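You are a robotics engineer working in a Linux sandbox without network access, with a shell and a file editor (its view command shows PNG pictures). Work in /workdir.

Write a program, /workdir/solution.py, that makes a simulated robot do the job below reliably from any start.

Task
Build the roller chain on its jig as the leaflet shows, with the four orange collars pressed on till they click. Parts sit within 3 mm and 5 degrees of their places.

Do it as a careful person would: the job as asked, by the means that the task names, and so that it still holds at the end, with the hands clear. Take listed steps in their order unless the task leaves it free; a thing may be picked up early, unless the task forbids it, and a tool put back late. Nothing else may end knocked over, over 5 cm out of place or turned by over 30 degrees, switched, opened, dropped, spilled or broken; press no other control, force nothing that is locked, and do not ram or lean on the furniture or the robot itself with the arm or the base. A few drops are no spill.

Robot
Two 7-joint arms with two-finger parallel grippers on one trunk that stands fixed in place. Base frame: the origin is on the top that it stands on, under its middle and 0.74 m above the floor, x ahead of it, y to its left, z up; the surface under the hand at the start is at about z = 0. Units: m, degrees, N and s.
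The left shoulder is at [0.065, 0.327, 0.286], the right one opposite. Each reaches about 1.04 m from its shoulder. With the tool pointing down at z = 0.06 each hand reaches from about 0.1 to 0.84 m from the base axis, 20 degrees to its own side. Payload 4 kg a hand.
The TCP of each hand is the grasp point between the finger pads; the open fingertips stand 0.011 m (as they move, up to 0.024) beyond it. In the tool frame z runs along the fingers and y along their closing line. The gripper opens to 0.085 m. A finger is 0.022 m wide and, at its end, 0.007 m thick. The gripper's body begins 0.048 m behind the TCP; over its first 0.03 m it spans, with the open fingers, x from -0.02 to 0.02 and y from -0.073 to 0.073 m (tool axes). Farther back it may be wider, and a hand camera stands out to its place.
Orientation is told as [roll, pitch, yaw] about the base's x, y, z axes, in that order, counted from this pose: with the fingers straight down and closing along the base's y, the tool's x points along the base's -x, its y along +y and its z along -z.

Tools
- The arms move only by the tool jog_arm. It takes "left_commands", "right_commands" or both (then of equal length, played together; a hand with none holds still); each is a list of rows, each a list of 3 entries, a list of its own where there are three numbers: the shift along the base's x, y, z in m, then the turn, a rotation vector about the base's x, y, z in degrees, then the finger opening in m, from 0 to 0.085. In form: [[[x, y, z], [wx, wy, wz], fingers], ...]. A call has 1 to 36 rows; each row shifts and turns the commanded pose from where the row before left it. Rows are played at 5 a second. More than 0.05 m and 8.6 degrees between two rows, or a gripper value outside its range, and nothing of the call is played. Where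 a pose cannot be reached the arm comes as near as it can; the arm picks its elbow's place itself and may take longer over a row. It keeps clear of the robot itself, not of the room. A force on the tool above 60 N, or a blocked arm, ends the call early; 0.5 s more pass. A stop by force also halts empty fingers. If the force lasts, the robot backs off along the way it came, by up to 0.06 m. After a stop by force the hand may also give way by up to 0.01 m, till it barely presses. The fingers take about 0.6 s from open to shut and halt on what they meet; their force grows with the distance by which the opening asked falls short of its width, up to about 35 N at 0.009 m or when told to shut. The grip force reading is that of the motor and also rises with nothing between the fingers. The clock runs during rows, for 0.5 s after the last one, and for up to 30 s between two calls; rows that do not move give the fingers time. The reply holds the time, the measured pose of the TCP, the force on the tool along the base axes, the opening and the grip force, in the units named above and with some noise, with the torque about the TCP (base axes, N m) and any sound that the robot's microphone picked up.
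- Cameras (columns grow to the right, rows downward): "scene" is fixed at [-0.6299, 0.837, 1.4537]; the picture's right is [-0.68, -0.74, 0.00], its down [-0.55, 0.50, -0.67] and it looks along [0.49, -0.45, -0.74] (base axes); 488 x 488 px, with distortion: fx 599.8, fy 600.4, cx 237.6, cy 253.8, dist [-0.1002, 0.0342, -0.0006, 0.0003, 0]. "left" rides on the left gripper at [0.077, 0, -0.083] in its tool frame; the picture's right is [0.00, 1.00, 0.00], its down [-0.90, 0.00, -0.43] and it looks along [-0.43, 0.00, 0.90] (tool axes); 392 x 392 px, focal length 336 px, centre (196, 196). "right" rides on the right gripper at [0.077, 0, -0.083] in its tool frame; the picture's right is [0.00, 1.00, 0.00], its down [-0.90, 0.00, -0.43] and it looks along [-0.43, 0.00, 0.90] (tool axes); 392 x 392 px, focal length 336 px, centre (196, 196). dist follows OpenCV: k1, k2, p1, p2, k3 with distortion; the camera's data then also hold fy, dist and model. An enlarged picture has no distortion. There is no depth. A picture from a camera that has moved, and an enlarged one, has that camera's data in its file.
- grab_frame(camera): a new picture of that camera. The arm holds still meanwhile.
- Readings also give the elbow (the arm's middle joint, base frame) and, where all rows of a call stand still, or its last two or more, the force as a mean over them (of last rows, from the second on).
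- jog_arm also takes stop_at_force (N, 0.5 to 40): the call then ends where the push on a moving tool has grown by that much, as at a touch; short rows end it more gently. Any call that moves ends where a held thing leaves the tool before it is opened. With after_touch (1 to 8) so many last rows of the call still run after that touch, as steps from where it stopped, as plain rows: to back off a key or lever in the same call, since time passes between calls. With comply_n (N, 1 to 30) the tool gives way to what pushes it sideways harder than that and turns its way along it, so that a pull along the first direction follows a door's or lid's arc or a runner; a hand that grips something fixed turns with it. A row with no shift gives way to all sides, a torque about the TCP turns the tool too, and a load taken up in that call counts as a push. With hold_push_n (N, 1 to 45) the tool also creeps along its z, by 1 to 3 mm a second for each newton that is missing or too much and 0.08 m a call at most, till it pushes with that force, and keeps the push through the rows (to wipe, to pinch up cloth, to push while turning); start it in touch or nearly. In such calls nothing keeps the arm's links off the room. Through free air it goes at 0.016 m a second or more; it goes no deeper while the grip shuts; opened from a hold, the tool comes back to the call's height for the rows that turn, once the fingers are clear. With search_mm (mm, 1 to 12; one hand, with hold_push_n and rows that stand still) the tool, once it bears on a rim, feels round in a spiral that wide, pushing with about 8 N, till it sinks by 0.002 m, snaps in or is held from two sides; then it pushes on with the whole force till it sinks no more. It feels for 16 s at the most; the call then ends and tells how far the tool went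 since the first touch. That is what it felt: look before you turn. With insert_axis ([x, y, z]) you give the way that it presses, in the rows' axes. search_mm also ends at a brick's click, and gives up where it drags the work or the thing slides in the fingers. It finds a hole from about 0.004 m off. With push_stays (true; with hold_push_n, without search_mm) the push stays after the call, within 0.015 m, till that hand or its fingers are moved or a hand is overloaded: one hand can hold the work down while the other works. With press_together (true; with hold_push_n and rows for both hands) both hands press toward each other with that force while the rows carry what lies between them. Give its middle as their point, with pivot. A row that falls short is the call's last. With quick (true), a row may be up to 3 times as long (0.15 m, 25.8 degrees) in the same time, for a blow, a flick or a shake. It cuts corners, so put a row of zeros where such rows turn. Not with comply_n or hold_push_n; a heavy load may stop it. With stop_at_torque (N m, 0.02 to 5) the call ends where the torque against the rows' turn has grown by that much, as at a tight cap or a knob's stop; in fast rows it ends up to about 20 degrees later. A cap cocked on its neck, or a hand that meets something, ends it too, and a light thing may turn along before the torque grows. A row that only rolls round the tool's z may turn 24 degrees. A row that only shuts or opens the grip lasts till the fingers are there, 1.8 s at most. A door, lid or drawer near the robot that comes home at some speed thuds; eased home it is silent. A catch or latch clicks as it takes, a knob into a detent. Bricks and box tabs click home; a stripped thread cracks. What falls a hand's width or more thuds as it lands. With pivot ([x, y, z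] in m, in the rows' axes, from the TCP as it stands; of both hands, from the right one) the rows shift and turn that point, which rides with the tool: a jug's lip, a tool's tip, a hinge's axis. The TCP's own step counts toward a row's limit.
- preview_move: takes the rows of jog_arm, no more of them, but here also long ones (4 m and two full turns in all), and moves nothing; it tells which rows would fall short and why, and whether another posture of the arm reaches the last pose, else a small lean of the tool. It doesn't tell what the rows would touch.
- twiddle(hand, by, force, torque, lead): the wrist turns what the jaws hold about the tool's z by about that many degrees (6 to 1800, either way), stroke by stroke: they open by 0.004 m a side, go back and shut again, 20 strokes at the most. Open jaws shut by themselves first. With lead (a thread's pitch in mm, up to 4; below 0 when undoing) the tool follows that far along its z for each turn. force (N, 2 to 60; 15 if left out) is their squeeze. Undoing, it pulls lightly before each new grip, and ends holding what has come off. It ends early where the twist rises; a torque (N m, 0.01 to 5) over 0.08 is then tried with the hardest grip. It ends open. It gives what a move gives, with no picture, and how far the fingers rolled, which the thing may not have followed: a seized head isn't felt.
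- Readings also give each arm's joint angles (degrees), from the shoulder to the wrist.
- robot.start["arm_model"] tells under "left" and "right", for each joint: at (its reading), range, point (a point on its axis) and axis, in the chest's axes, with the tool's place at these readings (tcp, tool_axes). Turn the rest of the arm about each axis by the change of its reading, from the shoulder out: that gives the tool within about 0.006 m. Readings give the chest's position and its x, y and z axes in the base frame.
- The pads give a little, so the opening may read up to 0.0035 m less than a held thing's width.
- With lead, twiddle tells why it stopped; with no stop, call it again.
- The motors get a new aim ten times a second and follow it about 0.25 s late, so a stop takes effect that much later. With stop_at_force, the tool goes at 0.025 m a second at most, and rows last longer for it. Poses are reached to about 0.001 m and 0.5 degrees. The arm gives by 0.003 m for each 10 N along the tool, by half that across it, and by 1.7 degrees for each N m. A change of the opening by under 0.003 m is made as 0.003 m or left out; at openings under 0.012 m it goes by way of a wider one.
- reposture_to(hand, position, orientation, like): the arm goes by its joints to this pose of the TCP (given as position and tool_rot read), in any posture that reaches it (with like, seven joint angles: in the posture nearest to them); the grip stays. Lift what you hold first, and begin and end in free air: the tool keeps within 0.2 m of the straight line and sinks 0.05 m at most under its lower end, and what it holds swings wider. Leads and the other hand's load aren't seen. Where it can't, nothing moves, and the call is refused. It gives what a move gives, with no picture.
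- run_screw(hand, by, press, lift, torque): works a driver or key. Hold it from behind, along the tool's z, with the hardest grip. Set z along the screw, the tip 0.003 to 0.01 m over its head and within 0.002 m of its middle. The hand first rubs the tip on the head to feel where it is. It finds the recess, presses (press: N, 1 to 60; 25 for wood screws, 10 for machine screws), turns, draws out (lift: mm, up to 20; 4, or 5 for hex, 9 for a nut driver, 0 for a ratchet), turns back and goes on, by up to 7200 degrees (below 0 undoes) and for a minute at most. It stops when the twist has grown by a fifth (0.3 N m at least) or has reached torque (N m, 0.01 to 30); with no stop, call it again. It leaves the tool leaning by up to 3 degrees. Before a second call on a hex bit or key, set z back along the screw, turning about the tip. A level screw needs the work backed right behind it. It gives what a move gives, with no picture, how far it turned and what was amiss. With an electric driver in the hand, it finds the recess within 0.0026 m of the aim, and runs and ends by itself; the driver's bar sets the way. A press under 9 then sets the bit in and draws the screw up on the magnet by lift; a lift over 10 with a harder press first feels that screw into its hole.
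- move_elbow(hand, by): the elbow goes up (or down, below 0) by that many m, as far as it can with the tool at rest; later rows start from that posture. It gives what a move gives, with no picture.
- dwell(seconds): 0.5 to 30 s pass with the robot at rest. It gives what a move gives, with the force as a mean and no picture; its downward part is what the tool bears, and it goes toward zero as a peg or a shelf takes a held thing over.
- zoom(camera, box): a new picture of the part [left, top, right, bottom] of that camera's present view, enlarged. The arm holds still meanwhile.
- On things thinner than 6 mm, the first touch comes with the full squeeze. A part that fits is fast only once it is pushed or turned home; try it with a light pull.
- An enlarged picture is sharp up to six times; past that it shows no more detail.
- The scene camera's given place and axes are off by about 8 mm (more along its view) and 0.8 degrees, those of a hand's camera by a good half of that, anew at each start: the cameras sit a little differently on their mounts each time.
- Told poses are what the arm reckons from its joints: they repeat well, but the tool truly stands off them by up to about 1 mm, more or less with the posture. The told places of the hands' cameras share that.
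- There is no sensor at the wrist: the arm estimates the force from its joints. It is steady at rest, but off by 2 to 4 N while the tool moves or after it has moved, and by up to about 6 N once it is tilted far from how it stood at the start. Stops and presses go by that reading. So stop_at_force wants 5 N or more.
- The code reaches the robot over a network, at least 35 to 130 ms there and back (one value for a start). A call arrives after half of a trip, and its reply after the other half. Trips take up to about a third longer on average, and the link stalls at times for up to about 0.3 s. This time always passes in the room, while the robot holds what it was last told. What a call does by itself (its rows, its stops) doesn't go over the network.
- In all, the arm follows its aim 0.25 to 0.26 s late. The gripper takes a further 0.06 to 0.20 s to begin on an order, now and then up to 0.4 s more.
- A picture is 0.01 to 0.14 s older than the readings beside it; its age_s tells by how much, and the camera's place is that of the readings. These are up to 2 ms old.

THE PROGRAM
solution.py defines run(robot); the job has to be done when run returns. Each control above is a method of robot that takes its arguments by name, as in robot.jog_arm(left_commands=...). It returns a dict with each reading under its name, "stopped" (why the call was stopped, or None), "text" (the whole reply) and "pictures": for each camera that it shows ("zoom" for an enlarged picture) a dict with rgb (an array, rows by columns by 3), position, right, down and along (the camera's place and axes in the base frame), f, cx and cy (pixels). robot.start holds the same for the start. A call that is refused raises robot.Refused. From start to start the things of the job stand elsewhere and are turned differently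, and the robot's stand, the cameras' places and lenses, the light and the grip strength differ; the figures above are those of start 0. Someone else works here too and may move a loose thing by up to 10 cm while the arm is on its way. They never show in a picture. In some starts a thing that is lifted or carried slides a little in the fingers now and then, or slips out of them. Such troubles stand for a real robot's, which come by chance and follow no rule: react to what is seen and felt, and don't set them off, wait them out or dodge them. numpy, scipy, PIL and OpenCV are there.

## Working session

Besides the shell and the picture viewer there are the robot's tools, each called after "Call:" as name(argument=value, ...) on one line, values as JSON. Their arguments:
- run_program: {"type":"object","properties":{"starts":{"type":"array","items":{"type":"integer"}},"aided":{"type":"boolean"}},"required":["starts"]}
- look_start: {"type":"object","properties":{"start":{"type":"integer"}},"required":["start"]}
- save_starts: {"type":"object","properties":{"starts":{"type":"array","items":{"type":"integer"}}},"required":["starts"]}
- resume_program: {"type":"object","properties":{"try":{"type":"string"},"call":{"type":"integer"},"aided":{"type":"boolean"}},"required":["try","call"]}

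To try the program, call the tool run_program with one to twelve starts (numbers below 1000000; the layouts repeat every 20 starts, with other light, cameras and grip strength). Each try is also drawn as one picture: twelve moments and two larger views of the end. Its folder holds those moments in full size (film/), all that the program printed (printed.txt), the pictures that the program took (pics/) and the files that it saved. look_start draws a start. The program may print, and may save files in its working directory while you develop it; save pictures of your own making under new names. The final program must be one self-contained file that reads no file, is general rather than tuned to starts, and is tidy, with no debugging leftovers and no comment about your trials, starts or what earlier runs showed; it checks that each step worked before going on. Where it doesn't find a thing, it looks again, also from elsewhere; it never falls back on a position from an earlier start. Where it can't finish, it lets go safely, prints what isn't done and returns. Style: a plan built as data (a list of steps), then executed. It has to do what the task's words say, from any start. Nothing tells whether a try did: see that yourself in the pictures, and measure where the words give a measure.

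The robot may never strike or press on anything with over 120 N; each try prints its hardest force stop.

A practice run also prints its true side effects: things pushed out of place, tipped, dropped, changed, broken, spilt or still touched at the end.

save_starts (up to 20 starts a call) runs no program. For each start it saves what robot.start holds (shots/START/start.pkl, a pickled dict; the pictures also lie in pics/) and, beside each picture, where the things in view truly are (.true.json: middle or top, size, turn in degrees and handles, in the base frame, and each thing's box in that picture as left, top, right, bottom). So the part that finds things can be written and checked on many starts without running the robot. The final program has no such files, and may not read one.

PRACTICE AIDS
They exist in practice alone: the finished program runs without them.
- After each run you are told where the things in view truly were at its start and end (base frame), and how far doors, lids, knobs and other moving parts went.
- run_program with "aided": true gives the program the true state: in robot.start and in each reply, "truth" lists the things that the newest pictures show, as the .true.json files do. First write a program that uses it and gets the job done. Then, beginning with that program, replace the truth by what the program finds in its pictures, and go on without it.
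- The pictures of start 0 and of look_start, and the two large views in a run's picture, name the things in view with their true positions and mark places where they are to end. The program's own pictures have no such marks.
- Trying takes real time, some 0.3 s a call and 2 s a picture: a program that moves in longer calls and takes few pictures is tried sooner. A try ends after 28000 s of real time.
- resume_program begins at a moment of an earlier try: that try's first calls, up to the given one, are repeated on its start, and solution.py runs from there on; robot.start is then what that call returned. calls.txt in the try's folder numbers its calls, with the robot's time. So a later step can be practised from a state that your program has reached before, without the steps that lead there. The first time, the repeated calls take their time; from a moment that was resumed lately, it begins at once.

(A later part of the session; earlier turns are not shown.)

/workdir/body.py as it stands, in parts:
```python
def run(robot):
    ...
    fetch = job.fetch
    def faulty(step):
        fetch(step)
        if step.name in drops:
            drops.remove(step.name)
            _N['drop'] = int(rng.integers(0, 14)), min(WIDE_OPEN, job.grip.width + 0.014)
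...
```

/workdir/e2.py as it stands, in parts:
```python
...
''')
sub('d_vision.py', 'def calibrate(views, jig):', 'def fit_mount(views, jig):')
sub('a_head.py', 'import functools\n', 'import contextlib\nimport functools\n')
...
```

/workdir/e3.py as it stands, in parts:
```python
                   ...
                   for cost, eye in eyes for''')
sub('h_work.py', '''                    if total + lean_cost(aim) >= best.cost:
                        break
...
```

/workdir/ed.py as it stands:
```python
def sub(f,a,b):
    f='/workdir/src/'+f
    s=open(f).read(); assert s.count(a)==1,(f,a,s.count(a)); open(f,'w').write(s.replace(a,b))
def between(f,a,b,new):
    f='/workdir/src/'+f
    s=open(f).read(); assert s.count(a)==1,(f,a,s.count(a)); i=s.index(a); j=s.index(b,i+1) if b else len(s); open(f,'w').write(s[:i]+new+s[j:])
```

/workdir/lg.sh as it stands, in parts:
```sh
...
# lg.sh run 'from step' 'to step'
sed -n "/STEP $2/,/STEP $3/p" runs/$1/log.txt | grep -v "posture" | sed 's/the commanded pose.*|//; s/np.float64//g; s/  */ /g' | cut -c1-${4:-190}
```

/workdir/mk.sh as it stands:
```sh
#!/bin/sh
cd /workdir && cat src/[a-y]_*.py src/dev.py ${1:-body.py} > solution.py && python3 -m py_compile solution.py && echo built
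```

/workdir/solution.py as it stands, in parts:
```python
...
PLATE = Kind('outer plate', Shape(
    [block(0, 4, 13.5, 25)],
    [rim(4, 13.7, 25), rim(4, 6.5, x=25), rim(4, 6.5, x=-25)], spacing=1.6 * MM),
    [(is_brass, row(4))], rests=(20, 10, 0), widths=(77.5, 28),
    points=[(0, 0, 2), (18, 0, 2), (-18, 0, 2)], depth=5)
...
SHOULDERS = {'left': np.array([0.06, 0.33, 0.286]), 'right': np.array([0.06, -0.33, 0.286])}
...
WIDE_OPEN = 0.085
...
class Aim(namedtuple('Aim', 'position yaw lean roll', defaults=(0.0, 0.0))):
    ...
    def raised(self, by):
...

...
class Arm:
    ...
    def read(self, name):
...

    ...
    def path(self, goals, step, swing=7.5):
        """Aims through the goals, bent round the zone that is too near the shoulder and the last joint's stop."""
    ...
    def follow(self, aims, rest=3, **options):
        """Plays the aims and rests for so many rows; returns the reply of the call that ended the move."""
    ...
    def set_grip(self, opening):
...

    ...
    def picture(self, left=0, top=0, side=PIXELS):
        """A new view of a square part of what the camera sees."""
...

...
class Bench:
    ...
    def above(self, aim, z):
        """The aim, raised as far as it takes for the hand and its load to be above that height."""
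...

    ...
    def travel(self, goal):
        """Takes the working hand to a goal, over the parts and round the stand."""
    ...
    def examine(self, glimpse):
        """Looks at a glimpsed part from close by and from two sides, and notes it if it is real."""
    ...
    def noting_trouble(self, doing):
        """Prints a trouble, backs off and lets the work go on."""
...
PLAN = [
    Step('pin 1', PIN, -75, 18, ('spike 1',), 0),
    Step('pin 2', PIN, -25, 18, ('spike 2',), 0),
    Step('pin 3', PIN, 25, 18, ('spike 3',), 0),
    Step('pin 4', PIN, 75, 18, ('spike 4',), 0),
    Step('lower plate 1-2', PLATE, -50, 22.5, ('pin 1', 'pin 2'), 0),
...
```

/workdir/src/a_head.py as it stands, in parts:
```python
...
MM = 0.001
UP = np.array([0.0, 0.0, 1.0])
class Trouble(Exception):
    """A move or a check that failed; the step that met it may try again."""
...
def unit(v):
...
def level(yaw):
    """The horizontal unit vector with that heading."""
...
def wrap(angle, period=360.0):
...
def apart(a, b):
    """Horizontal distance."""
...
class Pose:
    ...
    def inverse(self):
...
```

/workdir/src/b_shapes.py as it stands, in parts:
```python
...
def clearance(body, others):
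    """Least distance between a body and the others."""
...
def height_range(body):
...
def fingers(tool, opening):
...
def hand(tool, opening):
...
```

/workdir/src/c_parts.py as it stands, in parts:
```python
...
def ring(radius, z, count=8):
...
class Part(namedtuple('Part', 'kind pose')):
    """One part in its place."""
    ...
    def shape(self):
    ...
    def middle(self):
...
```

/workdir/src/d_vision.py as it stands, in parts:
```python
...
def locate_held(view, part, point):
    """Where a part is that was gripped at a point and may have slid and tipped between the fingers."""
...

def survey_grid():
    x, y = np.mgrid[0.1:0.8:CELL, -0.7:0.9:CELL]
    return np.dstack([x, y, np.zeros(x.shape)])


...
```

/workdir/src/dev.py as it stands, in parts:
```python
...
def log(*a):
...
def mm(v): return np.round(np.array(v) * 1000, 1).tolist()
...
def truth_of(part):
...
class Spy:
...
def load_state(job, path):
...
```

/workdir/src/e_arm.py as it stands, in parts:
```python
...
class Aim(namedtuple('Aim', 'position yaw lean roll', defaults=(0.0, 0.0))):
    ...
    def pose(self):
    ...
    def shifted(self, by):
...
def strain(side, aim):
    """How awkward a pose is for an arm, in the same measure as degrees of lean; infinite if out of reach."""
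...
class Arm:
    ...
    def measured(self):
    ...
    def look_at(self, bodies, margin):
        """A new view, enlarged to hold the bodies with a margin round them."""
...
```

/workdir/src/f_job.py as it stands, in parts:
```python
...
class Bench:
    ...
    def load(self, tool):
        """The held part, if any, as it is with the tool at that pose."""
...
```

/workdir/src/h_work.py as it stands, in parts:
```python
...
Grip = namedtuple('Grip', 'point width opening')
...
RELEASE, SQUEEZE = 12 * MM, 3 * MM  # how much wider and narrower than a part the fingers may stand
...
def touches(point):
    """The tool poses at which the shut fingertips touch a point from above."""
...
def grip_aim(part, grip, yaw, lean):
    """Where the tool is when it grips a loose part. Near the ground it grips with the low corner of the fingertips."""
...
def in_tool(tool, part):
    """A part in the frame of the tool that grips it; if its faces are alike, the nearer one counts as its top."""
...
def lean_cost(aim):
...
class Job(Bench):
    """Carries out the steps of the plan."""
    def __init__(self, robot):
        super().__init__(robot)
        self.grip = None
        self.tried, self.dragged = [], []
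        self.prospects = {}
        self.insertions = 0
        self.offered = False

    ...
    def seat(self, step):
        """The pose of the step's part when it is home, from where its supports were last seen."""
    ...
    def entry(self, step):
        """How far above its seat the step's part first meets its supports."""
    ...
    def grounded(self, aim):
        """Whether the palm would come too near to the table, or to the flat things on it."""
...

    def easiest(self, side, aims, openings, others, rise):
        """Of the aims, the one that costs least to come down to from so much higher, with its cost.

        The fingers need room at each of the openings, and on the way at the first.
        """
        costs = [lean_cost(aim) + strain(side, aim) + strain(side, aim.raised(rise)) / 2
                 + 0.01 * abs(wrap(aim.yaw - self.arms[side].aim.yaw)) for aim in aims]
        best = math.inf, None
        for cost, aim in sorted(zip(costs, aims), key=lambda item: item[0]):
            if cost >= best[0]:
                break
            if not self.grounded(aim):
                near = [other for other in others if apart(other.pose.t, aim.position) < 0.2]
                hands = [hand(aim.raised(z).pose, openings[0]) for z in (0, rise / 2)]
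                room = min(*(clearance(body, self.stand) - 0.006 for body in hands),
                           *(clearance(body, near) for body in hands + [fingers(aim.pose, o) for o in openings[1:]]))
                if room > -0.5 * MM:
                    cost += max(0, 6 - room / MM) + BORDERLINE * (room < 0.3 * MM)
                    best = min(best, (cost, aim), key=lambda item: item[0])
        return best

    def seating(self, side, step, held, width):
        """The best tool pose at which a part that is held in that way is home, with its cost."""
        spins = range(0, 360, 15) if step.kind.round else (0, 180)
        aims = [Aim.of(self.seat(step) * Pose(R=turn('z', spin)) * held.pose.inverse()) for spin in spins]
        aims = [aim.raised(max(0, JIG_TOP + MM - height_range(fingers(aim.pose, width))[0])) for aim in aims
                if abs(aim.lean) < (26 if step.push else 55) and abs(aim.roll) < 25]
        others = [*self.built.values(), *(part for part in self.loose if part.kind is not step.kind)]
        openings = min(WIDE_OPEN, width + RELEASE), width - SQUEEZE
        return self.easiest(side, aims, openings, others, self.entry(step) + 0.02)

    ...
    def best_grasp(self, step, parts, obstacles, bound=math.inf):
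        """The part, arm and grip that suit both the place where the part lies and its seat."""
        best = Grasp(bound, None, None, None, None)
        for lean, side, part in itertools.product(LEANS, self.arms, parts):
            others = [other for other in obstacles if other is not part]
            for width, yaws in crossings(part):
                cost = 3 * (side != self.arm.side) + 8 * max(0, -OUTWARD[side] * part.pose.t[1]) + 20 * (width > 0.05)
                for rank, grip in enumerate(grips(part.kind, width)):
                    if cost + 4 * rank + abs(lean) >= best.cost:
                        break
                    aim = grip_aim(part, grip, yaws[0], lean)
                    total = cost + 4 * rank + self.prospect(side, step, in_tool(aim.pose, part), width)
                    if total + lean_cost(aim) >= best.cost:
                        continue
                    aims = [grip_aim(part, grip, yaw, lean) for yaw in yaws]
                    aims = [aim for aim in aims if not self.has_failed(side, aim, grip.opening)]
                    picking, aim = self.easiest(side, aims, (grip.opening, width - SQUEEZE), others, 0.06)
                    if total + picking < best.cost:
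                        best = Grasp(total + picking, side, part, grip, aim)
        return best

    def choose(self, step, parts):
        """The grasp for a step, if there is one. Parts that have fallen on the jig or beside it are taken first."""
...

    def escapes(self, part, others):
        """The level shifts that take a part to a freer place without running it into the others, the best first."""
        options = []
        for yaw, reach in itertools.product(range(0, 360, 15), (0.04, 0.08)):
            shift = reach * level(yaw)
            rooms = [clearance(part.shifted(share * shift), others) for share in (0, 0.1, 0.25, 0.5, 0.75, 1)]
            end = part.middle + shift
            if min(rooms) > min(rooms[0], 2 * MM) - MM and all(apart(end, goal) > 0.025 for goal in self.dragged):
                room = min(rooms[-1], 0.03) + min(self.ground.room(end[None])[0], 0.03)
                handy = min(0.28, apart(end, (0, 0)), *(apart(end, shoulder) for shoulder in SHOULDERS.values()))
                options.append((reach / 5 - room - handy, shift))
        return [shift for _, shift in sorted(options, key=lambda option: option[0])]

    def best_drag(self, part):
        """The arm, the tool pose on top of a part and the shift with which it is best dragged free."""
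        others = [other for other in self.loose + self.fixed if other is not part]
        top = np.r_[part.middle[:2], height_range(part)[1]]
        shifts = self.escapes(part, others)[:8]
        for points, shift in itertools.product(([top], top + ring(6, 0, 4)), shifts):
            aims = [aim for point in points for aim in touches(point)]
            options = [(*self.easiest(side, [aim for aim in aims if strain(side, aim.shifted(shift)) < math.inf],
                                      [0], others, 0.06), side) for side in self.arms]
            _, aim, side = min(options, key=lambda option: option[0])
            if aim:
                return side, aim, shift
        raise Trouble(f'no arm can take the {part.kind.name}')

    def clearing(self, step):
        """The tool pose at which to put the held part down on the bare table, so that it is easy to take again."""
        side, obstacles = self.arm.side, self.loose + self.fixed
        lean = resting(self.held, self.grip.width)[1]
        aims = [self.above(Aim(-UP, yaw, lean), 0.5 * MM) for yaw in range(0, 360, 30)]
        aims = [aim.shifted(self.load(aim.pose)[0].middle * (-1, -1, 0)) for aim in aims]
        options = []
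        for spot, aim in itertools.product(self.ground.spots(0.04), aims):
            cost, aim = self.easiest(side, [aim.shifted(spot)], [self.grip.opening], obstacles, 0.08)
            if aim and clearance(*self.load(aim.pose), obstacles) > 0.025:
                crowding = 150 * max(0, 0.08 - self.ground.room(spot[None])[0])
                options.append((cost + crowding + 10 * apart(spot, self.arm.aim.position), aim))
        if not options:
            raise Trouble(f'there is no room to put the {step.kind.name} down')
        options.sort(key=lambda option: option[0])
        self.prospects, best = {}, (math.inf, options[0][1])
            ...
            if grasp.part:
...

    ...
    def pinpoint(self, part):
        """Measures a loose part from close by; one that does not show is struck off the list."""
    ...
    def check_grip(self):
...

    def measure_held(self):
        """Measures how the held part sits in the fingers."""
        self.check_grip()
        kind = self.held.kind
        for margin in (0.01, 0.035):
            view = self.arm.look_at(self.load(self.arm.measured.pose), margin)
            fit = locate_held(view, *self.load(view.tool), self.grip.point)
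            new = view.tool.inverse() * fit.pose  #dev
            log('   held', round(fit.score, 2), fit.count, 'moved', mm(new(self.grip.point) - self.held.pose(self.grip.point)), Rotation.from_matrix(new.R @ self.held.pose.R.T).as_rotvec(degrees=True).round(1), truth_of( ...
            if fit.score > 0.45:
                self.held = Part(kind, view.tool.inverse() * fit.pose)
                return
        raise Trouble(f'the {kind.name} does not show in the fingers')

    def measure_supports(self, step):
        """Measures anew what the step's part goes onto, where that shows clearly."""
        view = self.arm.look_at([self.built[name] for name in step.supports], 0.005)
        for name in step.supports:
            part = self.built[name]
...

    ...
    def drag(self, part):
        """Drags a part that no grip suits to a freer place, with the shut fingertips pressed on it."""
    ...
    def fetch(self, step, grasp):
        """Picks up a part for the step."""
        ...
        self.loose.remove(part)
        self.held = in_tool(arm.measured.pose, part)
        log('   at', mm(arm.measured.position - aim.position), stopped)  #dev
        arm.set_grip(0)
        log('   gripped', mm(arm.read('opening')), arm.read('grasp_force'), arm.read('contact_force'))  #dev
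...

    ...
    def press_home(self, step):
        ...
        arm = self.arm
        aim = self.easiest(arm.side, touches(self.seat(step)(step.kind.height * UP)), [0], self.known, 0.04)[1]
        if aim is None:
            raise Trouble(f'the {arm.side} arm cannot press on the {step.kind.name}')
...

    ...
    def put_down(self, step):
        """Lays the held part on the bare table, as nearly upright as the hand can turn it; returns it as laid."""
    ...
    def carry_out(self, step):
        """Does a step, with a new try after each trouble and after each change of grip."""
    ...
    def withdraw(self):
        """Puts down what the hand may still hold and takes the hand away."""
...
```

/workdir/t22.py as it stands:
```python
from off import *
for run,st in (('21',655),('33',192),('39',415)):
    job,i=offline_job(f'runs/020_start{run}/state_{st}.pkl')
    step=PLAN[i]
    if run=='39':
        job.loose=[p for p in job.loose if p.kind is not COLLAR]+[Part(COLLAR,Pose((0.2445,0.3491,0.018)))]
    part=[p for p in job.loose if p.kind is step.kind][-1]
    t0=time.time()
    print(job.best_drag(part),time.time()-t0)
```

```bash
cd /workdir && python3 - <<'EOF'
from ed import *
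between('h_work.py', "    def easiest(", "    def seating(", '''    def easiest(self, side, aims, openings, others, *ways):
        """Of the aims, the one that costs least, with its cost.

        The fingers need room there at each of the openings, and at the first on the ways that lead off from it.
        """
        costs = [lean_cost(aim) + strain(side, aim) + sum(strain(side, aim.shifted(way)) / 2 for way in ways)
                 + 0.01 * abs(wrap(aim.yaw - self.arms[side].aim.yaw)) for aim in aims]
        best = math.inf, None
        for cost, aim in sorted(zip(costs, aims), key=lambda item: item[0]):
            if cost >= best[0]:
                break
            if not self.grounded(aim):
                near = [other for other in others if apart(other.pose.t, aim.position) < 0.2]
                hands = [hand(aim.shifted(way / 2).pose, openings[0]) for way in (0, *ways)]
                room = min(*(clearance(body, self.stand) - 0.006 for body in hands),
                           *(clearance(body, near) for body in hands + [fingers(aim.pose, o) for o in openings[1:]]))
                if room > -0.5 * MM:
                    cost += max(0, 6 - room / MM) + BORDERLINE * (room < 0.3 * MM)
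                    best = min(best, (cost, aim), key=lambda item: item[0])
        return best

''')
sub('h_work.py', "others, self.entry(step) + 0.02)", "others, (self.entry(step) + 0.02) * UP)")
sub('h_work.py', "width - SQUEEZE), others, 0.06)", "width - SQUEEZE), others, 0.06 * UP)")
sub('h_work.py', "[self.grip.opening], obstacles, 0.08)", "[self.grip.opening], obstacles, 0.08 * UP)")
sub('h_work.py', """        aim = self.easiest(arm.side, touches(self.seat(step)(step.kind.height * UP)), [0], self.known, 0.04)[1]
""", """        _, aim = self.easiest(arm.side, touches(self.seat(step)(step.kind.height * UP)), [0], self.known, 0.04 * UP)
""")
between('h_work.py', "    def escapes(", "    def clearing(", '''    def escapes(self, part, others):
        """The level shifts that take a part to a freer place without running it into the others, the best first."""
        def gap(moved):
            return min(0.03, clearance(moved, others), *(clearance(other, [moved]) for other in others))

        options, least = [], min(gap(part), 2 * MM) - MM
        for yaw, reach in itertools.product(range(0, 360, 15), (0.04, 0.08)):
            shift = reach * level(yaw)
            end = part.middle + shift
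            if (all(apart(end, goal) > 0.025 for goal in self.dragged)
                    and all(gap(part.shifted(share * shift)) > least for share in (0.1, 0.25, 0.5, 0.75, 1))):
                room = gap(part.shifted(shift)) + min(self.ground.room(end[None])[0], 0.03)
                handy = min(0.28, apart(end, (0, 0)), *(apart(end, shoulder) for shoulder in SHOULDERS.values()))
                options.append((reach / 5 - room - handy, shift))
        return [shift for _, shift in sorted(options, key=lambda option: option[0])]

    def best_drag(self, part):
        """The arm, the tool pose on top of a part and the shift with which it is best dragged free."""
        others = [other for other in self.loose + self.fixed if other is not part]
        top = np.r_[part.middle[:2], height_range(part)[1]]
        for points, shift in itertools.product(([top], top + ring(6, 0, 4)), self.escapes(part, others)[:6]):
            aims = [aim for point in points for aim in touches(point)]
            options = [(*self.easiest(side, aims, [0], others, 0.06 * UP, shift), side) for side in self.arms]
            _, aim, side = min(options, key=lambda option: option[0])
            if aim:
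                return side, aim, shift
        raise Trouble(f'no arm can take the {part.kind.name}')

''')
# depth of a held part
sub('d_vision.py', '''def survey_grid():''', '''def on_plumb_line(view, part, point, place):
    """The part moved along its line of sight toward the upright through the place where its point was gripped.

    One picture tells a small part's distance poorly, and a part that slides in the fingers slides down.
    """
    ray, doubt = unit(part.pose(point) - view.camera.t), 30 * MM ** 2 / part.shape.size[0]
    shift = ray[:2] @ (place - part.pose(point))[:2] / (ray[:2] @ ray[:2] + (0.5 * MM / doubt) ** 2)
    return part.shifted(shift * ray) if abs(shift) < 3 * MM else part


def survey_grid():''')
between('h_work.py', "    def measure_held(", "    def measure_supports(", '''    def measure_held(self):
        """Measures how the held part sits in the fingers."""
        self.check_grip()
        kind, point = self.held.kind, self.grip.point
        for margin in (0.01, 0.035):
            view = self.arm.look_at(self.load(self.arm.measured.pose), margin)
            fit = locate_held(view, *self.load(view.tool), point)
            if fit.score > 0.45:
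                part = Part(kind, fit.pose)
                if self.insertions % 2:
                    part = on_plumb_line(view, part, point, view.tool(self.pinch))
                new = view.tool.inverse() * part.pose  #dev
                log('   held', round(fit.score, 2), fit.count, 'moved', mm(new(point) - self.held.pose(point)), Rotation.from_matrix(new.R @ self.held.pose.R.T).as_rotvec(degrees=True).round(1), 'blend', mm(np.linalg.norm(part.pose.t - fit.pose.t)), truth_of(part))  #dev
                self.held = Part(kind, view.tool.inverse() * part.pose)
                return
        raise Trouble(f'the {kind.name} does not show in the fingers')

''')
sub('h_work.py', "        self.held = in_tool(arm.measured.pose, part)\n", "        self.held = in_tool(arm.measured.pose, part)\n        self.pinch = self.held.pose(grip.point) * (1, 0, 1)\n")
sub('h_work.py', "        self.grip = None\n", "        self.grip = self.pinch = None\n")
EOF
python3 t22.py; grep -n "pinch\|in_tool" src/*.py
```

```text
('left', <[179.0, 294.8, 39.2] y90.0 l-45.0 r0.0>, array([ 0.0207, -0.0773,  0.    ])) 2.4073116779327393
('left', <[326.5, 398.7, 52.9] y150.0 l0.0 r0.0>, array([0.04  , 0.0693, 0.    ])) 1.60331392288208
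('left', <[234.0, 349.1, 52.7] y-180.0 l-15.0 r0.0>, array([0.  , 0.08, 0.  ])) 37.88346290588379
src/h_work.py:58:def in_tool(tool, part):
src/h_work.py:102:        self.grip = self.pinch = None
src/h_work.py:183:                    total = cost + 4 * rank + self.prospect(side, step, in_tool(aim.pose, part), width)
src/h_work.py:295:                    part = on_plumb_line(view, part, point, view.tool(self.pinch))
src/h_work.py:371:        self.held = in_tool(arm.measured.pose, part)
src/h_work.py:372:        self.pinch = self.held.pose(grip.point) * (1, 0, 1)
```

```bash
cd /workdir && python3 - <<'EOF'
from ed import *
sub('h_work.py', "self.pinch = self.held.pose(grip.point) * (1, 0, 1)", "self.pinch = self.held.pose(grip.point)")
EOF
sed -i 's/def faulty(step):/def faulty(step, grasp):/; s/        fetch(step)$/        fetch(step, grasp)/' body.py
cat > mkres.py <<'EOF'
# mkres.py state.pkl body.py  -> solution.py with the state embedded
import sys,base64,subprocess
b=base64.b64encode(open(sys.argv[1],'rb').read()).decode()
open('/workdir/tmp/body_res.py','w').write(f"""import base64
def restored(robot):
    open('st.pkl','wb').write(base64.b64decode('{b}'))
    job = Job(robot); index = load_state(job, 'st.pkl')
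    for arm in job.arms.values(): arm.aim = arm.measured
    return job, index
"""+open(sys.argv[2]).read())
subprocess.run(['/workdir/mk.sh','tmp/body_res.py'])
EOF
cat > body_exp.py <<'EOF'
def run(robot):
    import traceback
    robot = Spy(robot)
    job, index = restored(robot)
    def lay(step):
        job.tried = []
        job.fetch(step, job.choose(step, [p for p in job.loose if p.kind is step.kind]))
        job.examine(job.put_down(step))
        return job.loose[-1]
    try:
        job.carry_out(PLAN[index])
        part = lay(PLAN[4])
        for dz in (0, -1, -2, -1, 0):
            grip = Grip(PLATE.points[0], PLATE.widths[0], WIDE_OPEN)
            aims = [grip_aim(part, grip, part.pose.yaw + s, 0) for s in (90, -90)]
            yaw = min(aims, key=lambda a: strain(job.arm.side, a)).yaw
            arm = job.arm; arm.grip = WIDE_OPEN
            job.travel(job.above(grip_aim(part, grip, yaw, 0), 0.03))
            part = job.pinpoint(part)
            aim = grip_aim(part, grip, yaw + wrap(part.pose.yaw + 90 - yaw, 180), 0).raised(dz * MM)
            arm.follow(arm.path([aim], 0.004), stop_at_force=10)
            log('EXP', dz, aim, arm.measured, arm.read('contact_force'))
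            arm.set_grip(0)
            log('EXP gripped', mm(arm.read('opening')), arm.read('contact_force'))
            arm.follow(arm.path([aim.raised(0.01)], 0.004)); arm.picture()
            log('EXP lifted', mm(arm.read('opening')), arm.read('contact_force'))
            arm.follow(arm.path([aim.raised(0.001)], 0.004))
            arm.set_grip(WIDE_OPEN)
            job.loose.remove(part); job.examine(part); part = job.loose[-1]
        job.dragged = []
        with job.noting_trouble('x'): job.drag(part)
        for k in (11, 6, 15):
            with job.noting_trouble('x'):
                job.dragged = []
                part = lay(PLAN[k])
                job.drag(part)
    except Exception:
        log('CRASH', traceback.format_exc()); print('CRASH')
    job.withdraw()
EOF
python3 mkres.py runs/020_start33/state_192.pkl body_exp.py; sed -n 190,198p runs/020_start33/calls.txt; grep -n 'STEP pin 4' runs/020_start33/log.txt
```

```text
built
190 532.1 s jog_arm
191 534.2 s jog_arm
192 555.4 s reposture_to
193 560.3 s jog_arm
194 560.3 s zoom
195 569.7 s jog_arm
196 570.9 s jog_arm
197 581.1 s jog_arm
198 582.2 s jog_arm
152:[c192  v73   560.3] STEP pin 4 267
```

Call:
resume_program(try="020_start33", call=194, aided=true)

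```text
start 33: the program ran to its end; ended at 3110 s after 549 calls; force stops 0; side effects: none; picture: runs/021_start33/film.png
truly, at the start (base frame, m): chain jig middle [0.27, 0.02, 0.019], turned -90.0 degrees; chain pin middle [0.325, 0.456, 0.034], turned -119.0 degrees; chain pin middle [0.299, 0.41, 0.034], turned -49.0 degrees; chain pin middle [0.274, 0.365, 0.034], turned 21.0 degrees; chain pin middle [0.248, 0.32, 0.034], turned 91.0 degrees; carrier peg middle [0.356, 0.389, 0.04], turned 61.0 degrees; carrier peg middle [0.322, 0.328, 0.04], turned 61.0 degrees; outer plate middle [0.209, -0.245, 0.022], turned -100.0 degrees; outer plate middle [0.189, -0.355, 0.022], turned -100.0 degrees; outer plate middle [0.268, -0.255, 0.022], turned -100.0 degrees; outer plate middle [0.249, -0.366, 0.022], turned -100.0 degrees; inner link middle [0.358, -0.215, 0.015], turned -113.0 degrees; inner link middle [0.368, -0.368, 0.015], turned -73.0 degrees; inner link middle [0.495, -0.253, 0.015], turned -108.0 degrees; snap collar middle [0.277, 0.483, 0.015], turned 61.0 degrees; snap collar middle [0.251, 0.437, 0.015], turned 61.0 degrees
truly, at the end (base frame, m): chain jig middle [0.27, 0.02, 0.019], turned -90.0 degrees; carrier peg middle [0.356, 0.389, 0.04], turned 61.0 degrees; carrier peg middle [0.322, 0.328, 0.04], turned 61.0 degrees; outer plate middle [0.209, -0.245, 0.022], turned -100.0 degrees; outer plate middle [0.189, -0.355, 0.022], turned -100.0 degrees; outer plate middle [0.379, -0.041, 0.002], turned -90.0 degrees; outer plate middle [0.249, -0.366, 0.022], turned -100.0 degrees; inner link middle [0.388, -0.034, 0.019], turned -120.0 degrees; inner link middle [0.368, -0.368, 0.015], turned -73.0 degrees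; snap collar middle [0.405, 0.551, 0.01], turned 95.0 degrees; snap collar middle [0.251, 0.437, 0.015], turned 61.0 degrees; snap collar middle [0.226, 0.392, 0.015], turned 61.0 degrees; snap collar middle [0.2, 0.347, 0.015], turned 61.0 degrees; setting ring middle [0.37, -0.605, 0.009], turned -115.0 degrees; setting ring middle [0.27, -0.62, 0.009], turned -65.0 degrees; setting ring middle [0.35, -0.51, 0.009], turned -40.0 degrees
looking at the pin: no camera can be brought over the place
pin 4: no pin is to be found
looking at the pin: no camera can be brought over the place
CRASH
```

```bash
cd /workdir && cat runs/021_start33/log.txt | grep -v 'posture\|ELBOW\|route\|support' | sed 's/np.float64//g; s/  */ /g; s/the commanded pose.*|//' | cut -c1-180 | head -150
```

```text
[c0 v0 0.0] STEP pin 4 1
[c0 v0 0.0] DRAG left <[326.5, 398.7, 52.9] y150.0 l0.0 r0.0> [40.0, 69.3, 0.0] err[2.5, -0.3, 0.0] tilt 94 13
[c4 v0 586.5] > jog_arm stopped in row 18 (left hand): the force on the tool changed by as much as was asked;  [327.0, 398.5, 47.5]
[c5 v0 593.2] dragged [0.5, -0.2, -7.4] [41.4, 69.4, -7.7] [0.3, -3.2, 0.2]
[c9 v1 599.8] identify [367.9, 468.1, 18.0] [((0.0), 1, [342.1, 474.8, 30.1]), ((0.0), 0, [343.1, 474.3, 41.1]), ((0.0), 178, [371.4, 475.7, 46.4])]
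[c14 v5 613.5] search pin [([337.4, 413.2, 22.8], 95)] 55
[c16 v6 645.8] identify [337.4, 413.2, 22.8] [((0.44), 86, [338.3, 414.2, 19.5]), ((0.42), 87, [338.4, 413.5, 25.0]), ((0.36), 7, [333.6, 426.7, 34.9])]
[c18 v7 657.9] triangulate 0.39 [338.3, 413.8, 21.9] 94 foot 14.1 err[0.3, -2.2, -8.1] tilt 52
[c25 v11 671.6] search pin [([341.6, 413.7, 9.7], 95)] 104
[c27 v12 704.3] identify [341.6, 413.7, 9.7] [((0.39), 95, [340.9, 412.3, 18.6]), ((0.38), 109, [337.9, 414.8, 22.6]), ((0.37), 8, [333.9, 426.9, 32.8])]
[c32 v16 720.0] search pin [([337.7, 407.4, 9.2], 92), ([506.7, 649.2, 15.0], 86), ([304.6, 843.2, 39.7], 8), ([476.7, 851.7, 24.0], 13)] 163
[c34 v17 752.8] identify [337.7, 407.4, 9.2] [((0.39), 80, [338.5, 414.2, 21.0]), ((0.37), 81, [341.0, 414.0, 26.9]), ((0.3), 176, [335.4, 424.8, 18.6])]
[c36 v18 766.3] identify [506.7, 649.2, 15.0] [((0.0), 2, [482.1, 624.4, 43.9]), ((0.0), 2, [485.5, 624.4, 38.3]), ((0.0), 180, [485.5, 624.3, 34.1])]
[c38 v19 780.4] identify [304.6, 843.2, 39.7] []
[c43 v23 786.3] search pin [([560.0, 299.3, 23.8], 99), ([337.4, 413.0, 25.6], 99), ([606.6, 648.9, 6.3], 97)] 230
[c45 v24 819.3] identify [560.0, 299.3, 23.8] [((0.45), 95, [563.8, 288.4, 26.1]), ((0.44), 96, [562.0, 288.8, 5.5]), ((0.0), 0, [577.5, 285.2, 23.2])]
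[c46 v24 839.8] > jog_arm None | left hand out of reach, approached as far as the arm can: row 29 (row 29: joint 4 at its end (1 is at the shoulder); short by 0.017 m and 2.0 degre
[c47 v24 841.2] miss 177.2 <[293.7, 387.4, 129.6] y125.2 l25.4 r-0.1> <[465.1, 342.5, 128.4] y120.0 l25.5 r0.0> [-79.0, 17.8, -39.1, 141.0, 151.5, -30.7, -58.8]
[c49 v25 843.1] triangulate 0.35 [561.9, 288.9, 3.8] 95 foot -4.2 err[223.9, -127.1, -26.2] tilt 52
[c51 v26 848.6] identify [337.4, 413.0, 25.6] [((0.44), 86, [338.2, 413.6, 23.3]), ((0.42), 84, [338.1, 414.0, 19.4]), ((0.4), 6, [333.5, 427.6, 33.2])]
[c53 v27 861.4] triangulate 0.38 [338.2, 413.8, 20.6] 92 foot 12.1 err[0.2, -2.2, -9.4] tilt 52
[c55 v28 868.1] identify [606.6, 648.9, 6.3] [((0.38), 103, [629.6, 639.0, 7.5]), ((0.34), 103, [619.2, 641.3, 34.4]), ((0.19), 178, [631.4, 641.4, 31.4])]
[c60 v32 882.2] search pin [([282.0, 175.7, 29.9], 90), ([537.7, 279.2, 24.4], 94), ([332.4, 424.2, 11.8], 177), ([293.3, 151.3, 7.4], 102)] 314
[c61 v32 918.5] > jog_arm None | left hand out of reach, approached as far as the arm can: row 15 (row 15: the arm would meet the robot's body; short by 0.004 m and 2.0 degrees) [2
[c61 v32 918.5] miss 22.0 <[258.9, 172.6, 147.8] y-159.4 l25.5 r-0.1> <[252.7, 158.8, 131.8] y-150.0 l25.5 r0.0> [-90.7, -100.9, -21.5, 141.4, 126.8, -117.3, -142.5]
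[c62 v32 919.2] > jog_arm None | left hand out of reach, approached as far as the arm can: row 1 (row 1: the arm would meet the robot's body; short by 0.01 m and 4.0 degrees) [259.
[c62 v32 919.2] miss 22.1 <[259.0, 172.6, 147.9] y-159.0 l25.4 r0.0> <[252.7, 158.8, 131.8] y-150.0 l25.5 r0.0> [-90.9, -100.9, -21.6, 141.2, 126.8, -117.4, -142.8]
[c63 v32 920.0] > jog_arm None | left hand out of reach, approached as far as the arm can: row 1 (row 1: the arm would meet the robot's body; short by 0.011 m and 5.0 degrees) [259
[c63 v32 920.0] miss 22.0 <[259.0, 172.5, 147.9] y-159.0 l25.4 r0.0> <[252.7, 158.8, 131.8] y-150.0 l25.5 r0.0> [-90.9, -100.9, -21.6, 141.3, 126.8, -117.4, -142.8]
[c63 v32 920.0] STRAIGHTEN [-90.9, -100.9, -21.6, 141.3, 126.8, -117.4, -142.8]
[c69 v33 943.7] identify [282.0, 175.7, 29.9] [((0.43), 95, [279.6, 172.5, 28.0]), ((0.43), 95, [280.4, 172.7, 19.3]), ((0.15), 1, [255.7, 171.7, 56.1])]
[c69 v33 943.7] STRAIGHTEN [-86.7, -17.0, -147.3, 137.8, 31.6, 32.3, -119.5]
[c73 v34 975.0] triangulate 0.31 [280.4, 172.6, 19.2] 95 foot 11.6 err[10.4, 127.6, -22.8] tilt 0
[c75 v35 980.7] identify [537.7, 279.2, 24.4] [((0.45), 84, [541.0, 266.3, 21.2]), ((0.41), 86, [542.9, 266.8, 12.6]), ((0.22), 176, [551.2, 260.8, 34.5])]
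[c77 v36 993.1] triangulate 0.34 [541.0, 266.3, 21.3] 85 foot 10.4 err[203.0, -149.7, -8.7] tilt 52
[c79 v37 999.5] identify [332.4, 424.2, 11.8] [((0.42), 86, [338.4, 414.1, 23.0]), ((0.42), 86, [338.3, 413.7, 27.8]), ((0.35), 7, [333.9, 426.9, 31.6])]
[c81 v38 1013.6] triangulate 0.36 [338.5, 414.5, 17.7] 86 foot 7.0 err[0.5, -1.5, -12.3] tilt 52
[c86 v42 1020.2] search pin [([272.1, 957.2, 10.7], 95), ([252.8, 947.9, 26.4], 92)] 407
[c88 v43 1053.2] identify [272.1, 957.2, 10.7] []
[c90 v44 1057.5] identify [252.8, 947.9, 26.4] []
[c95 v48 1064.8] search pin [([516.5, 132.0, 27.5], 95)] 450
[c97 v49 1097.4] identify [516.5, 132.0, 27.5] [((0.45), 82, [533.8, 138.2, 11.0]), ((0.43), 83, [528.2, 135.6, 30.4]), ((0.3), 1, [520.7, 106.8, 33.3])]
[c97 v49 1097.4] RETRY looking at the pin no camera can be brought over the place
[c105 v53 1120.2] search pin [([269.5, -3.0, 8.5], 178), ([269.4, -52.6, 8.3], 178), ([281.6, 149.0, 2.3], 95), ([17.0, 21.8, 49.7], 3)] 510
[c109 v54 1156.2] identify [269.5, -3.0, 8.5] [((0.43), 98, [267.0, -4.1, 75.2]), ((0.38), 98, [263.9, 8.4, 53.3]), ((0.0), 0, [270.2, -5.2, 43.1])]
[c113 v55 1184.6] triangulate 0.26 [267.0, -4.0, 75.2] 98 foot 66.1 err[-3.0, 1.0, 33.2] tilt 0
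[c115 v56 1193.6] identify [269.4, -52.6, 8.3] [((0.4), 179, [270.8, -55.2, 19.5]), ((0.4), 98, [260.4, -55.9, 26.4]), ((0.37), 98, [259.0, -56.6, 16.9])]
[c117 v57 1216.8] identify [281.6, 149.0, 2.3] [((0.43), 81, [291.3, 150.5, 45.9]), ((0.42), 96, [280.6, 144.4, 16.2]), ((0.0), 2, [272.5, 145.2, 88.0])]
[c119 v58 1240.1] triangulate 0.35 [280.6, 144.3, 15.7] 95 foot 7.9 err[10.6, 99.3, -26.3] tilt 0
[c124 v62 1246.4] search pin [([474.0, -98.6, 21.5], 96), ([373.6, -180.7, 14.9], 88)] 628
[c126 v63 1281.3] identify [474.0, -98.6, 21.5] [((0.54), 87, [460.2, -79.3, 14.1]), ((0.44), 87, [473.4, -83.5, 21.5]), ((0.29), 1, [472.7, -85.5, 20.2])]
[c128 v64 1294.8] triangulate 0.46 [460.0, -79.4, 10.8] 87 foot 0.5 err[190.0, -24.4, -31.2] tilt 0
[c130 v65 1300.4] identify [373.6, -180.7, 14.9] [((0.0), 2, [367.5, -192.1, 28.2]), ((0.0), 2, [367.5, -192.0, 36.4]), ((0.0), 177, [371.0, -188.5, 29.1])]
[c135 v69 1315.6] search pin [([272.2, -55.0, 9.6], 177), ([272.7, -5.9, 9.6], 178), ([461.6, -77.9, 20.9], 93), ([375.8, -184.9, 45.4], 1)] 692
[c137 v70 1348.5] identify [272.2, -55.0, 9.6] [((0.29), 107, [269.7, -71.2, 39.7]), ((0.25), 84, [271.4, -69.0, 30.1]), ((0.0), 0, [269.9, -55.4, 42.9])]
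[c139 v71 1366.4] identify [272.7, -5.9, 9.6] [((0.37), 99, [266.7, -4.8, 68.3]), ((0.36), 179, [270.7, -5.5, 19.5]), ((0.33), 99, [264.5, -17.0, 54.3])]
[c143 v72 1392.2] identify [461.6, -77.9, 20.9] [((0.5), 82, [461.6, -78.4, 30.8]), ((0.5), 82, [461.7, -78.0, 32.0]), ((0.32), 2, [476.3, -66.7, 41.8])]
[c145 v73 1404.0] triangulate 0.41 [461.8, -77.9, 30.0] 82 foot 18.2 err[191.8, -22.9, -12.0] tilt 0
[c152 v77 1416.2] search pin [([269.1, -7.6, 9.3], 178), ([268.6, 44.0, 7.3], 177), ([268.3, -57.8, 12.9], 179), ([281.4, -101.8, 5.4], 96)] 777
[c154 v78 1449.0] identify [269.1, -7.6, 9.3] [((0.37), 98, [265.9, -4.4, 68.2]), ((0.36), 98, [265.8, 6.9, 67.9]), ((0.27), 172, [275.0, -5.5, 63.0])]
[c156 v79 1467.3] identify [268.6, 44.0, 7.3] [((0.39), 98, [265.7, 45.7, 66.3]), ((0.39), 98, [264.0, 32.9, 53.8]), ((0.23), 177, [271.7, 43.4, 65.9])]
[c158 v80 1484.0] identify [268.3, -57.8, 12.9] [((0.36), 97, [258.1, -90.1, 10.8]), ((0.33), 98, [258.9, -88.7, 16.8]), ((0.0), 0, [270.1, -55.4, 43.2])]
[c163 v84 1503.9] search pin [([463.8, -114.6, 21.3], 96), ([356.5, -341.2, 39.4], 1), ([346.9, -249.9, 28.0], 1), ([270.2, -59.9, 11.8], 179)] 867
[c165 v85 1539.9] identify [463.8, -114.6, 21.3] [((0.46), 90, [457.5, -91.7, 7.7]), ((0.45), 84, [458.6, -88.0, 10.4]), ((0.29), 3, [473.1, -87.0, 24.7])]
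[c167 v86 1551.2] triangulate 0.4 [458.4, -87.5, 6.0] 90 foot -3.4 err[188.4, -32.5, -36.0] tilt 0
[c169 v87 1557.0] identify [356.5, -341.2, 39.4] [((0.0), 1, [360.3, -343.7, 22.5]), ((0.0), 1, [360.8, -342.8, 24.8]), ((0.0), 175, [361.2, -338.9, 30.8])]
[c171 v88 1566.9] identify [346.9, -249.9, 28.0] [((0.24), 103, [321.5, -252.5, 28.8]), ((0.22), 95, [318.2, -237.7, 8.9]), ((0.15), 178, [356.5, -226.4, 23.0])]
[c176 v92 1578.4] search pin [([381.6, -392.9, 38.1], 1), ([485.4, -292.0, 48.7], 179), ([360.1, -253.9, 48.2], 0), ([368.5, -348.1, 41.8], 2)] 923
[c178 v93 1607.2] identify [381.6, -392.9, 38.1] [((0.18), 179, [368.7, -378.9, 35.5]), ((0.0), 8, [373.5, -393.6, 28.2]), ((0.0), 7, [373.9, -392.9, 34.5])]
[c180 v94 1618.6] identify [485.4, -292.0, 48.7] [((0.0), 4, [486.6, -277.6, 36.7]), ((0.0), 6, [486.1, -278.0, 31.0]), ((0.0), 177, [483.5, -281.7, 22.7])]
[c182 v95 1628.9] identify [360.1, -253.9, 48.2] [((0.3), 164, [355.5, -235.4, 37.0]), ((0.0), 7, [348.0, -240.8, 26.7]), ((0.0), 4, [348.4, -239.0, 44.7])]
[c187 v99 1641.0] search pin [([268.8, -603.8, 38.6], 177), ([393.3, -699.6, 5.4], 97), ([340.8, -505.1, 38.3], 174), ([405.9, -720.2, -6.9], 100)] 987
[c189 v100 1673.7] identify [268.8, -603.8, 38.6] [((0.72), 176, [269.7, -619.4, 27.2]), ((0.72), 176, [269.7, -619.3, 27.2]), ((0.64), 3, [269.3, -617.2, 67.9])]
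[c191 v101 1687.1] triangulate 0.4 [269.8, -619.7, 28.2] 175 foot 4.7 err[-0.2, -564.7, -13.8] tilt 0
[c195 v102 1696.0] identify [393.3, -699.6, 5.4] [((0.53), 1, [389.4, -689.3, 23.6]), ((0.49), 1, [389.4, -689.1, 23.5]), ((0.27), 94, [391.7, -690.7, 13.2])]
[c197 v103 1707.9] triangulate 0.33 [389.4, -689.4, 25.0] 2 foot 0.8 err[119.4, -634.4, -17.0] tilt 0
[c199 v104 1712.8] identify [340.8, -505.1, 38.3] [((0.71), 177, [348.4, -509.5, 65.9]), ((0.71), 177, [348.4, -509.2, 65.9]), ((0.33), 8, [348.4, -508.1, 70.9])]
[c203 v105 1734.1] triangulate 0.35 [348.5, -509.0, 66.5] 177 foot 43.2 err[78.5, -454.0, 24.5] tilt 0
[c203 v105 1734.1] RETRY pin 4 no pin is to be found
[c210 v109 1741.1] search pin [([273.7, -618.3, 28.2], 177)] 1075
[c212 v110 1773.5] identify [273.7, -618.3, 28.2] [((0.7), 180, [270.1, -619.3, 26.4]), ((0.7), 179, [269.9, -619.4, 26.4]), ((0.65), 1, [270.0, -619.5, 67.0])]
[c214 v111 1786.4] triangulate 0.38 [270.2, -619.9, 26.6] 178 foot 3.3 err[0.2, -564.9, -15.4] tilt 0
[c221 v115 1799.7] search pin [([267.9, -603.9, 38.0], 177), ([341.4, -505.2, 36.4], 173), ([392.7, -699.1, 5.4], 97), ([205.3, -229.4, 17.7], 88)] 1136
[c223 v116 1832.3] identify [267.9, -603.9, 38.0] [((0.73), 179, [269.9, -618.2, 27.3]), ((0.73), 179, [270.0, -618.3, 27.3]), ((0.64), 2, [269.6, -617.1, 67.8])]
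[c225 v117 1846.5] triangulate 0.41 [270.1, -619.4, 27.0] 176 foot 3.6 err[0.1, -564.4, -15.0] tilt 0
[c227 v118 1853.2] identify [341.4, -505.2, 36.4] [((0.71), 177, [349.0, -509.3, 65.2]), ((0.47), 172, [350.4, -505.9, 52.8]), ((0.33), 0, [351.9, -508.8, 62.9])]
[c231 v119 1877.8] triangulate 0.36 [350.1, -506.3, 65.8] 172 foot 42.1 err[80.1, -451.3, 23.8] tilt 0
[c233 v120 1883.2] identify [392.7, -699.1, 5.4] [((0.6), 1, [390.0, -689.8, 24.1]), ((0.6), 1, [390.0, -689.8, 24.1]), ((0.28), 95, [392.0, -691.0, 13.4])]
[c237 v121 1905.7] triangulate 0.33 [390.1, -689.5, 25.1] 1 foot 1.0 err[120.1, -634.5, -16.9] tilt 0
[c242 v125 1912.5] search pin [([381.9, -393.2, 39.7], 2), ([485.6, -289.3, 36.9], 179)] 1218
[c244 v126 1945.1] identify [381.9, -393.2, 39.7] [((0.0), 6, [374.0, -392.7, 35.2]), ((0.0), 4, [374.7, -392.4, 27.0]), ((0.0), 175, [380.2, -393.9, 24.9])]
[c246 v127 1958.8] identify [485.6, -289.3, 36.9] [((0.0), 5, [486.4, -277.7, 34.5]), ((0.0), 5, [486.6, -277.6, 38.0]), ((0.0), 177, [486.5, -282.7, 22.6])]
[c251 v131 1972.9] search pin [([357.7, -341.6, 45.6], 0), ([466.6, -113.0, 12.2], 99), ([271.5, -64.9, 19.5], 177), ([345.6, -247.9, 49.3], 178)] 1290
[c253 v132 2005.4] identify [357.7, -341.6, 45.6] [((0.36), 125, [372.3, -355.5, 33.9]), ((0.0), 1, [359.6, -343.5, 27.7]), ((0.0), 2, [361.5, -340.3, 43.8])]
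[c255 v133 2019.1] identify [466.6, -113.0, 12.2] [((0.39), 96, [464.4, -107.7, 7.6]), ((0.38), 96, [465.2, -107.8, 14.5]), ((0.29), 1, [472.8, -86.9, 20.3])]
[c259 v134 2045.0] identify [271.5, -64.9, 19.5] [((0.45), 180, [270.6, -56.1, 18.5]), ((0.33), 179, [271.3, -90.8, 80.7]), ((0.3), 98, [262.0, -42.2, 40.8])]
[c261 v135 2071.1] triangulate 0.31 [270.6, -56.5, 20.1] 179 foot -3.1 err[0.6, -1.5, -21.9] tilt 0
[c266 v139 2076.8] search pin [([269.3, -4.4, 7.3], 175), ([267.9, 42.8, 7.9], 177), ([456.3, -86.2, 2.8], 99), ([281.3, -101.7, 7.1], 95)] 1397
[c268 v140 2109.7] identify [269.3, -4.4, 7.3] [((0.42), 98, [266.8, -4.4, 75.0]), ((0.4), 98, [266.7, -15.7, 74.5]), ((0.26), 176, [273.3, -4.4, 62.7])]
[c272 v141 2139.7] triangulate 0.26 [266.8, -4.1, 75.0] 98 foot 66.1 err[-3.2, 0.9, 33.0] tilt 0
[c276 v142 2151.6] identify [267.9, 42.8, 7.9] [((0.39), 97, [263.9, 30.3, 54.9]), ((0.39), 98, [265.6, 44.9, 68.4]), ((0.24), 173, [272.9, 47.1, 66.2])]
[c280 v143 2183.3] identify [456.3, -86.2, 2.8] [((0.54), 84, [461.5, -78.2, 33.9]), ((0.39), 84, [464.4, -81.5, 11.8]), ((0.29), 8, [470.6, -88.8, 48.7])]
[c282 v144 2197.3] triangulate 0.4 [461.5, -78.1, 37.1] 84 foot 25.7 err[191.5, -23.1, -4.9] tilt 0
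[c287 v148 2205.6] search pin [([275.2, 40.6, 14.9], 178), ([272.6, -56.4, 10.2], 178), ([499.9, 48.6, 36.3], 2), ([270.7, -4.6, 7.3], 176)] 1504
[c291 v149 2242.3] identify [275.2, 40.6, 14.9] [((0.42), 99, [266.7, 44.1, 66.8]), ((0.32), 98, [280.5, 59.4, 16.1]), ((0.23), 173, [268.7, 44.3, 82.1])]
[c295 v150 2271.4] triangulate 0.24 [266.6, 44.1, 66.6] 99 foot 57.3 err[-3.4, -0.9, 24.6] tilt 0
[c299 v151 2283.8] identify [272.6, -56.4, 10.2] [((0.38), 98, [262.1, -41.1, 38.2]), ((0.36), 98, [266.5, -55.4, 66.2]), ((0.19), 180, [269.4, -88.1, 65.4])]
[c303 v152 2315.2] identify [499.9, 48.6, 36.3] [((0.48), 83, [491.8, 50.9, 20.7]), ((0.47), 82, [490.7, 49.1, 9.7]), ((0.32), 8, [499.5, 44.3, 24.5])]
[c305 v153 2328.5] triangulate 0.39 [492.0, 50.9, 26.4] 82 foot 14.4 err[222.0, 5.9, -15.6] tilt 0
[c310 v157 2335.2] search pin [([373.0, -179.4, 17.0], 88), ([473.5, -97.9, 22.9], 96), ([275.8, -134.0, 13.3], 93)] 1601
[c312 v158 2368.0] identify [373.0, -179.4, 17.0] [((0.17), 178, [358.0, -203.9, 30.0]), ((0.0), 2, [367.4, -191.9, 28.1]), ((0.0), 2, [367.6, -191.6, 42.8])]
[c314 v159 2381.6] identify [473.5, -97.9, 22.9] [((0.53), 86, [460.2, -79.1, 13.5]), ((0.41), 83, [460.3, -79.7, 8.4]), ((0.3), 0, [472.5, -85.9, 26.9])]
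[c318 v160 2394.8] triangulate 0.44 [460.0, -79.3, 9.9] 87 foot -0.4 err[190.0, -24.3, -32.1] tilt 0
[c320 v161 2400.1] identify [275.8, -134.0, 13.3] [((0.43), 96, [280.0, -133.1, 21.6]), ((0.42), 96, [279.4, -132.8, 26.8]), ((0.0), 1, [271.6, -108.3, 72.8])]
[c324 v162 2424.9] triangulate 0.32 [279.5, -132.9, 25.2] 96 foot 16.9 err[9.5, -77.9, -16.8] tilt 0
[c329 v166 2430.5] search pin [([269.2, -3.4, 10.7], 179), ([270.0, -53.8, 7.8], 178), ([281.7, 147.9, 3.6], 96), ([-1.1, 20.1, 39.1], 11)] 1672
[c331 v167 2463.1] identify [269.2, -3.4, 10.7] [((0.44), 98, [266.5, -4.1, 75.7]), ((0.4), 97, [265.4, 8.0, 67.4]), ((0.26), 177, [271.0, -5.2, 62.2])]
[c335 v168 2485.7] triangulate 0.25 [266.5, -3.9, 75.8] 98 foot 67.0 err[-3.5, 1.1, 33.8] tilt 0
[c337 v169 2494.1] identify [270.0, -53.8, 7.8] [((0.43), 180, [270.4, -55.7, 18.8]), ((0.35), 98, [261.8, -40.9, 40.1]), ((0.33), 98, [260.0, -68.1, 26.6])]
[c339 v170 2509.4] triangulate 0.29 [270.3, -55.6, 18.5] 180 foot -4.7 err[0.3, -0.6, -23.5] tilt 0
[c341 v171 2513.2] identify [281.7, 147.9, 3.6] [((0.43), 96, [281.4, 143.7, 11.8]), ((0.41), 81, [293.7, 154.0, 24.7]), ((0.0), 1, [272.4, 145.2, 88.4])]
[c343 v172 2528.7] triangulate 0.33 [281.4, 143.6, 11.3] 96 foot 3.0 err[11.4, 98.6, -30.7] tilt 0
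[c349 v176 2539.9] search pin [] 1747
[c354 v180 2567.7] search pin [([294.2, 152.0, 7.4], 102), ([545.8, 279.8, 10.7], 93), ([277.6, 174.1, 22.0], 94)] 1772
[c356 v181 2595.9] identify [294.2, 152.0, 7.4] [((0.44), 81, [292.2, 147.1, 72.3]), ((0.4), 81, [293.7, 153.2, 32.6]), ((0.11), 0, [293.2, 147.8, 82.9])]
[c358 v182 2614.6] triangulate 0.26 [292.2, 147.1, 72.2] 82 foot 60.0 err[22.2, 102.1, 30.2] tilt 0
[c362 v183 2623.3] identify [545.8, 279.8, 10.7] [((0.42), 74, [569.0, 251.5, 28.6]), ((0.4), 82, [542.1, 266.7, 21.0]), ((0.0), 0, [540.2, 260.8, 34.4])]
[c362 v183 2623.3] RETRY looking at the pin no camera can be brought over the place
[c368 v184 2645.8] identify [277.6, 174.1, 22.0] [((0.41), 96, [279.7, 172.4, 27.9]), ((0.41), 96, [279.9, 172.5, 26.3]), ((0.0), 0, [272.9, 149.3, 64.8])]
[c368 v184 2645.8] STRAIGHTEN [-88.1, -18.2, -150.1, 138.0, 32.6, 31.8, -121.9]
[c372 v185 2675.8] triangulate 0.32 [280.0, 172.6, 25.0] 96 foot 16.8 err[10.0, 127.6, -17.0] tilt 0
[c379 v189 2690.5] search pin [([341.6, 413.6, 9.8], 96)] 1837
[c381 v190 2717.7] identify [341.6, 413.6, 9.8] [((0.4), 111, [338.0, 414.4, 25.5]), ((0.35), 82, [337.1, 414.9, 13.1]), ((0.3), 178, [335.2, 424.6, 22.9])]
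[c383 v191 2727.5] triangulate 0.5 [337.9, 414.7, 26.7] 61 foot 8.7 err[-0.1, -1.3, -3.3] tilt 52
[c383 v191 2727.5] grasp 52.7 left <[336.7, 418.8, 48.6] y-73.4 l15.0 r0.0> tilt 61 [0.0, 0.0, 22.0] 12.0 34.0 1858
[c385 v192 2741.6] pinpoint [337.9, 415.6, 29.9] tilt 56 0.64 err[-0.1, -0.4, -0.1] tilt 52
[c387 v193 2743.2] pinpoint [337.5, 415.5, 30.0] tilt 54 0.64 err[-0.5, -0.5, 0.0] tilt 52
[c388 v193 2746.8] at [-0.4, 0.5, 0.1] None
[c389 v193 2748.4] gripped 12.2 42.2 [1.3, -2.1, 1.4]
[c390 v193 2750.5] seating 28.9 <[278.8, 112.2, 50.1] y-118.2 l-39.3 r-0.1>
[c394 v194 2759.0] held 0.66 178 moved [0.3, 0.2, 0.3] [-0.1 2.9 0.1] blend 0.2 err[0.4, -0.5, 0.3] tilt 1
[c397 v196 2764.4] held 0.67 178 moved [0.0, 0.0, 0.0] [-0. -0.5 0. ] blend 0.1 err[-0.1, -0.1, 0.4] tilt 4
[c398 v196 2768.7] start [0.3, 0.7, 21.5] [1.3, 0.7, 1.3]
[c399 v196 2772.5] end [0.4, 0.7, 1.5] [3.8, 2.6, 5.9] [0.17, 0.14, -0.12] 12.2 False
[c403 v197 2777.2] inspect 0.86 251 [-0.5, -0.9, -0.3] 0.2 -0.0 err[-0.2, 0.2, 0.0] tilt 0
[c403 v197 2777.2] grasp 11.3 left <[267.6, -254.8, 40.6] y80.0 l0.0 r0.0> tilt 0 [0.0, 0.0, 2.0] 28.0 44.0 1866
[c405 v198 2784.3] pinpoint [267.9, -254.9, 19.2] 80.0 0.95 err[-0.1, 0.1, -0.8] tilt 0
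[c407 v199 2786.2] pinpoint [268.2, -255.1, 19.3] 80.0 0.89 err[0.2, -0.1, -0.7] tilt 0
[c408 v199 2788.8] at [-0.1, 0.0, -0.8] None
[c409 v199 2790.2] gripped 28.2 41.4 [1.7, -1.7, 0.2]
```

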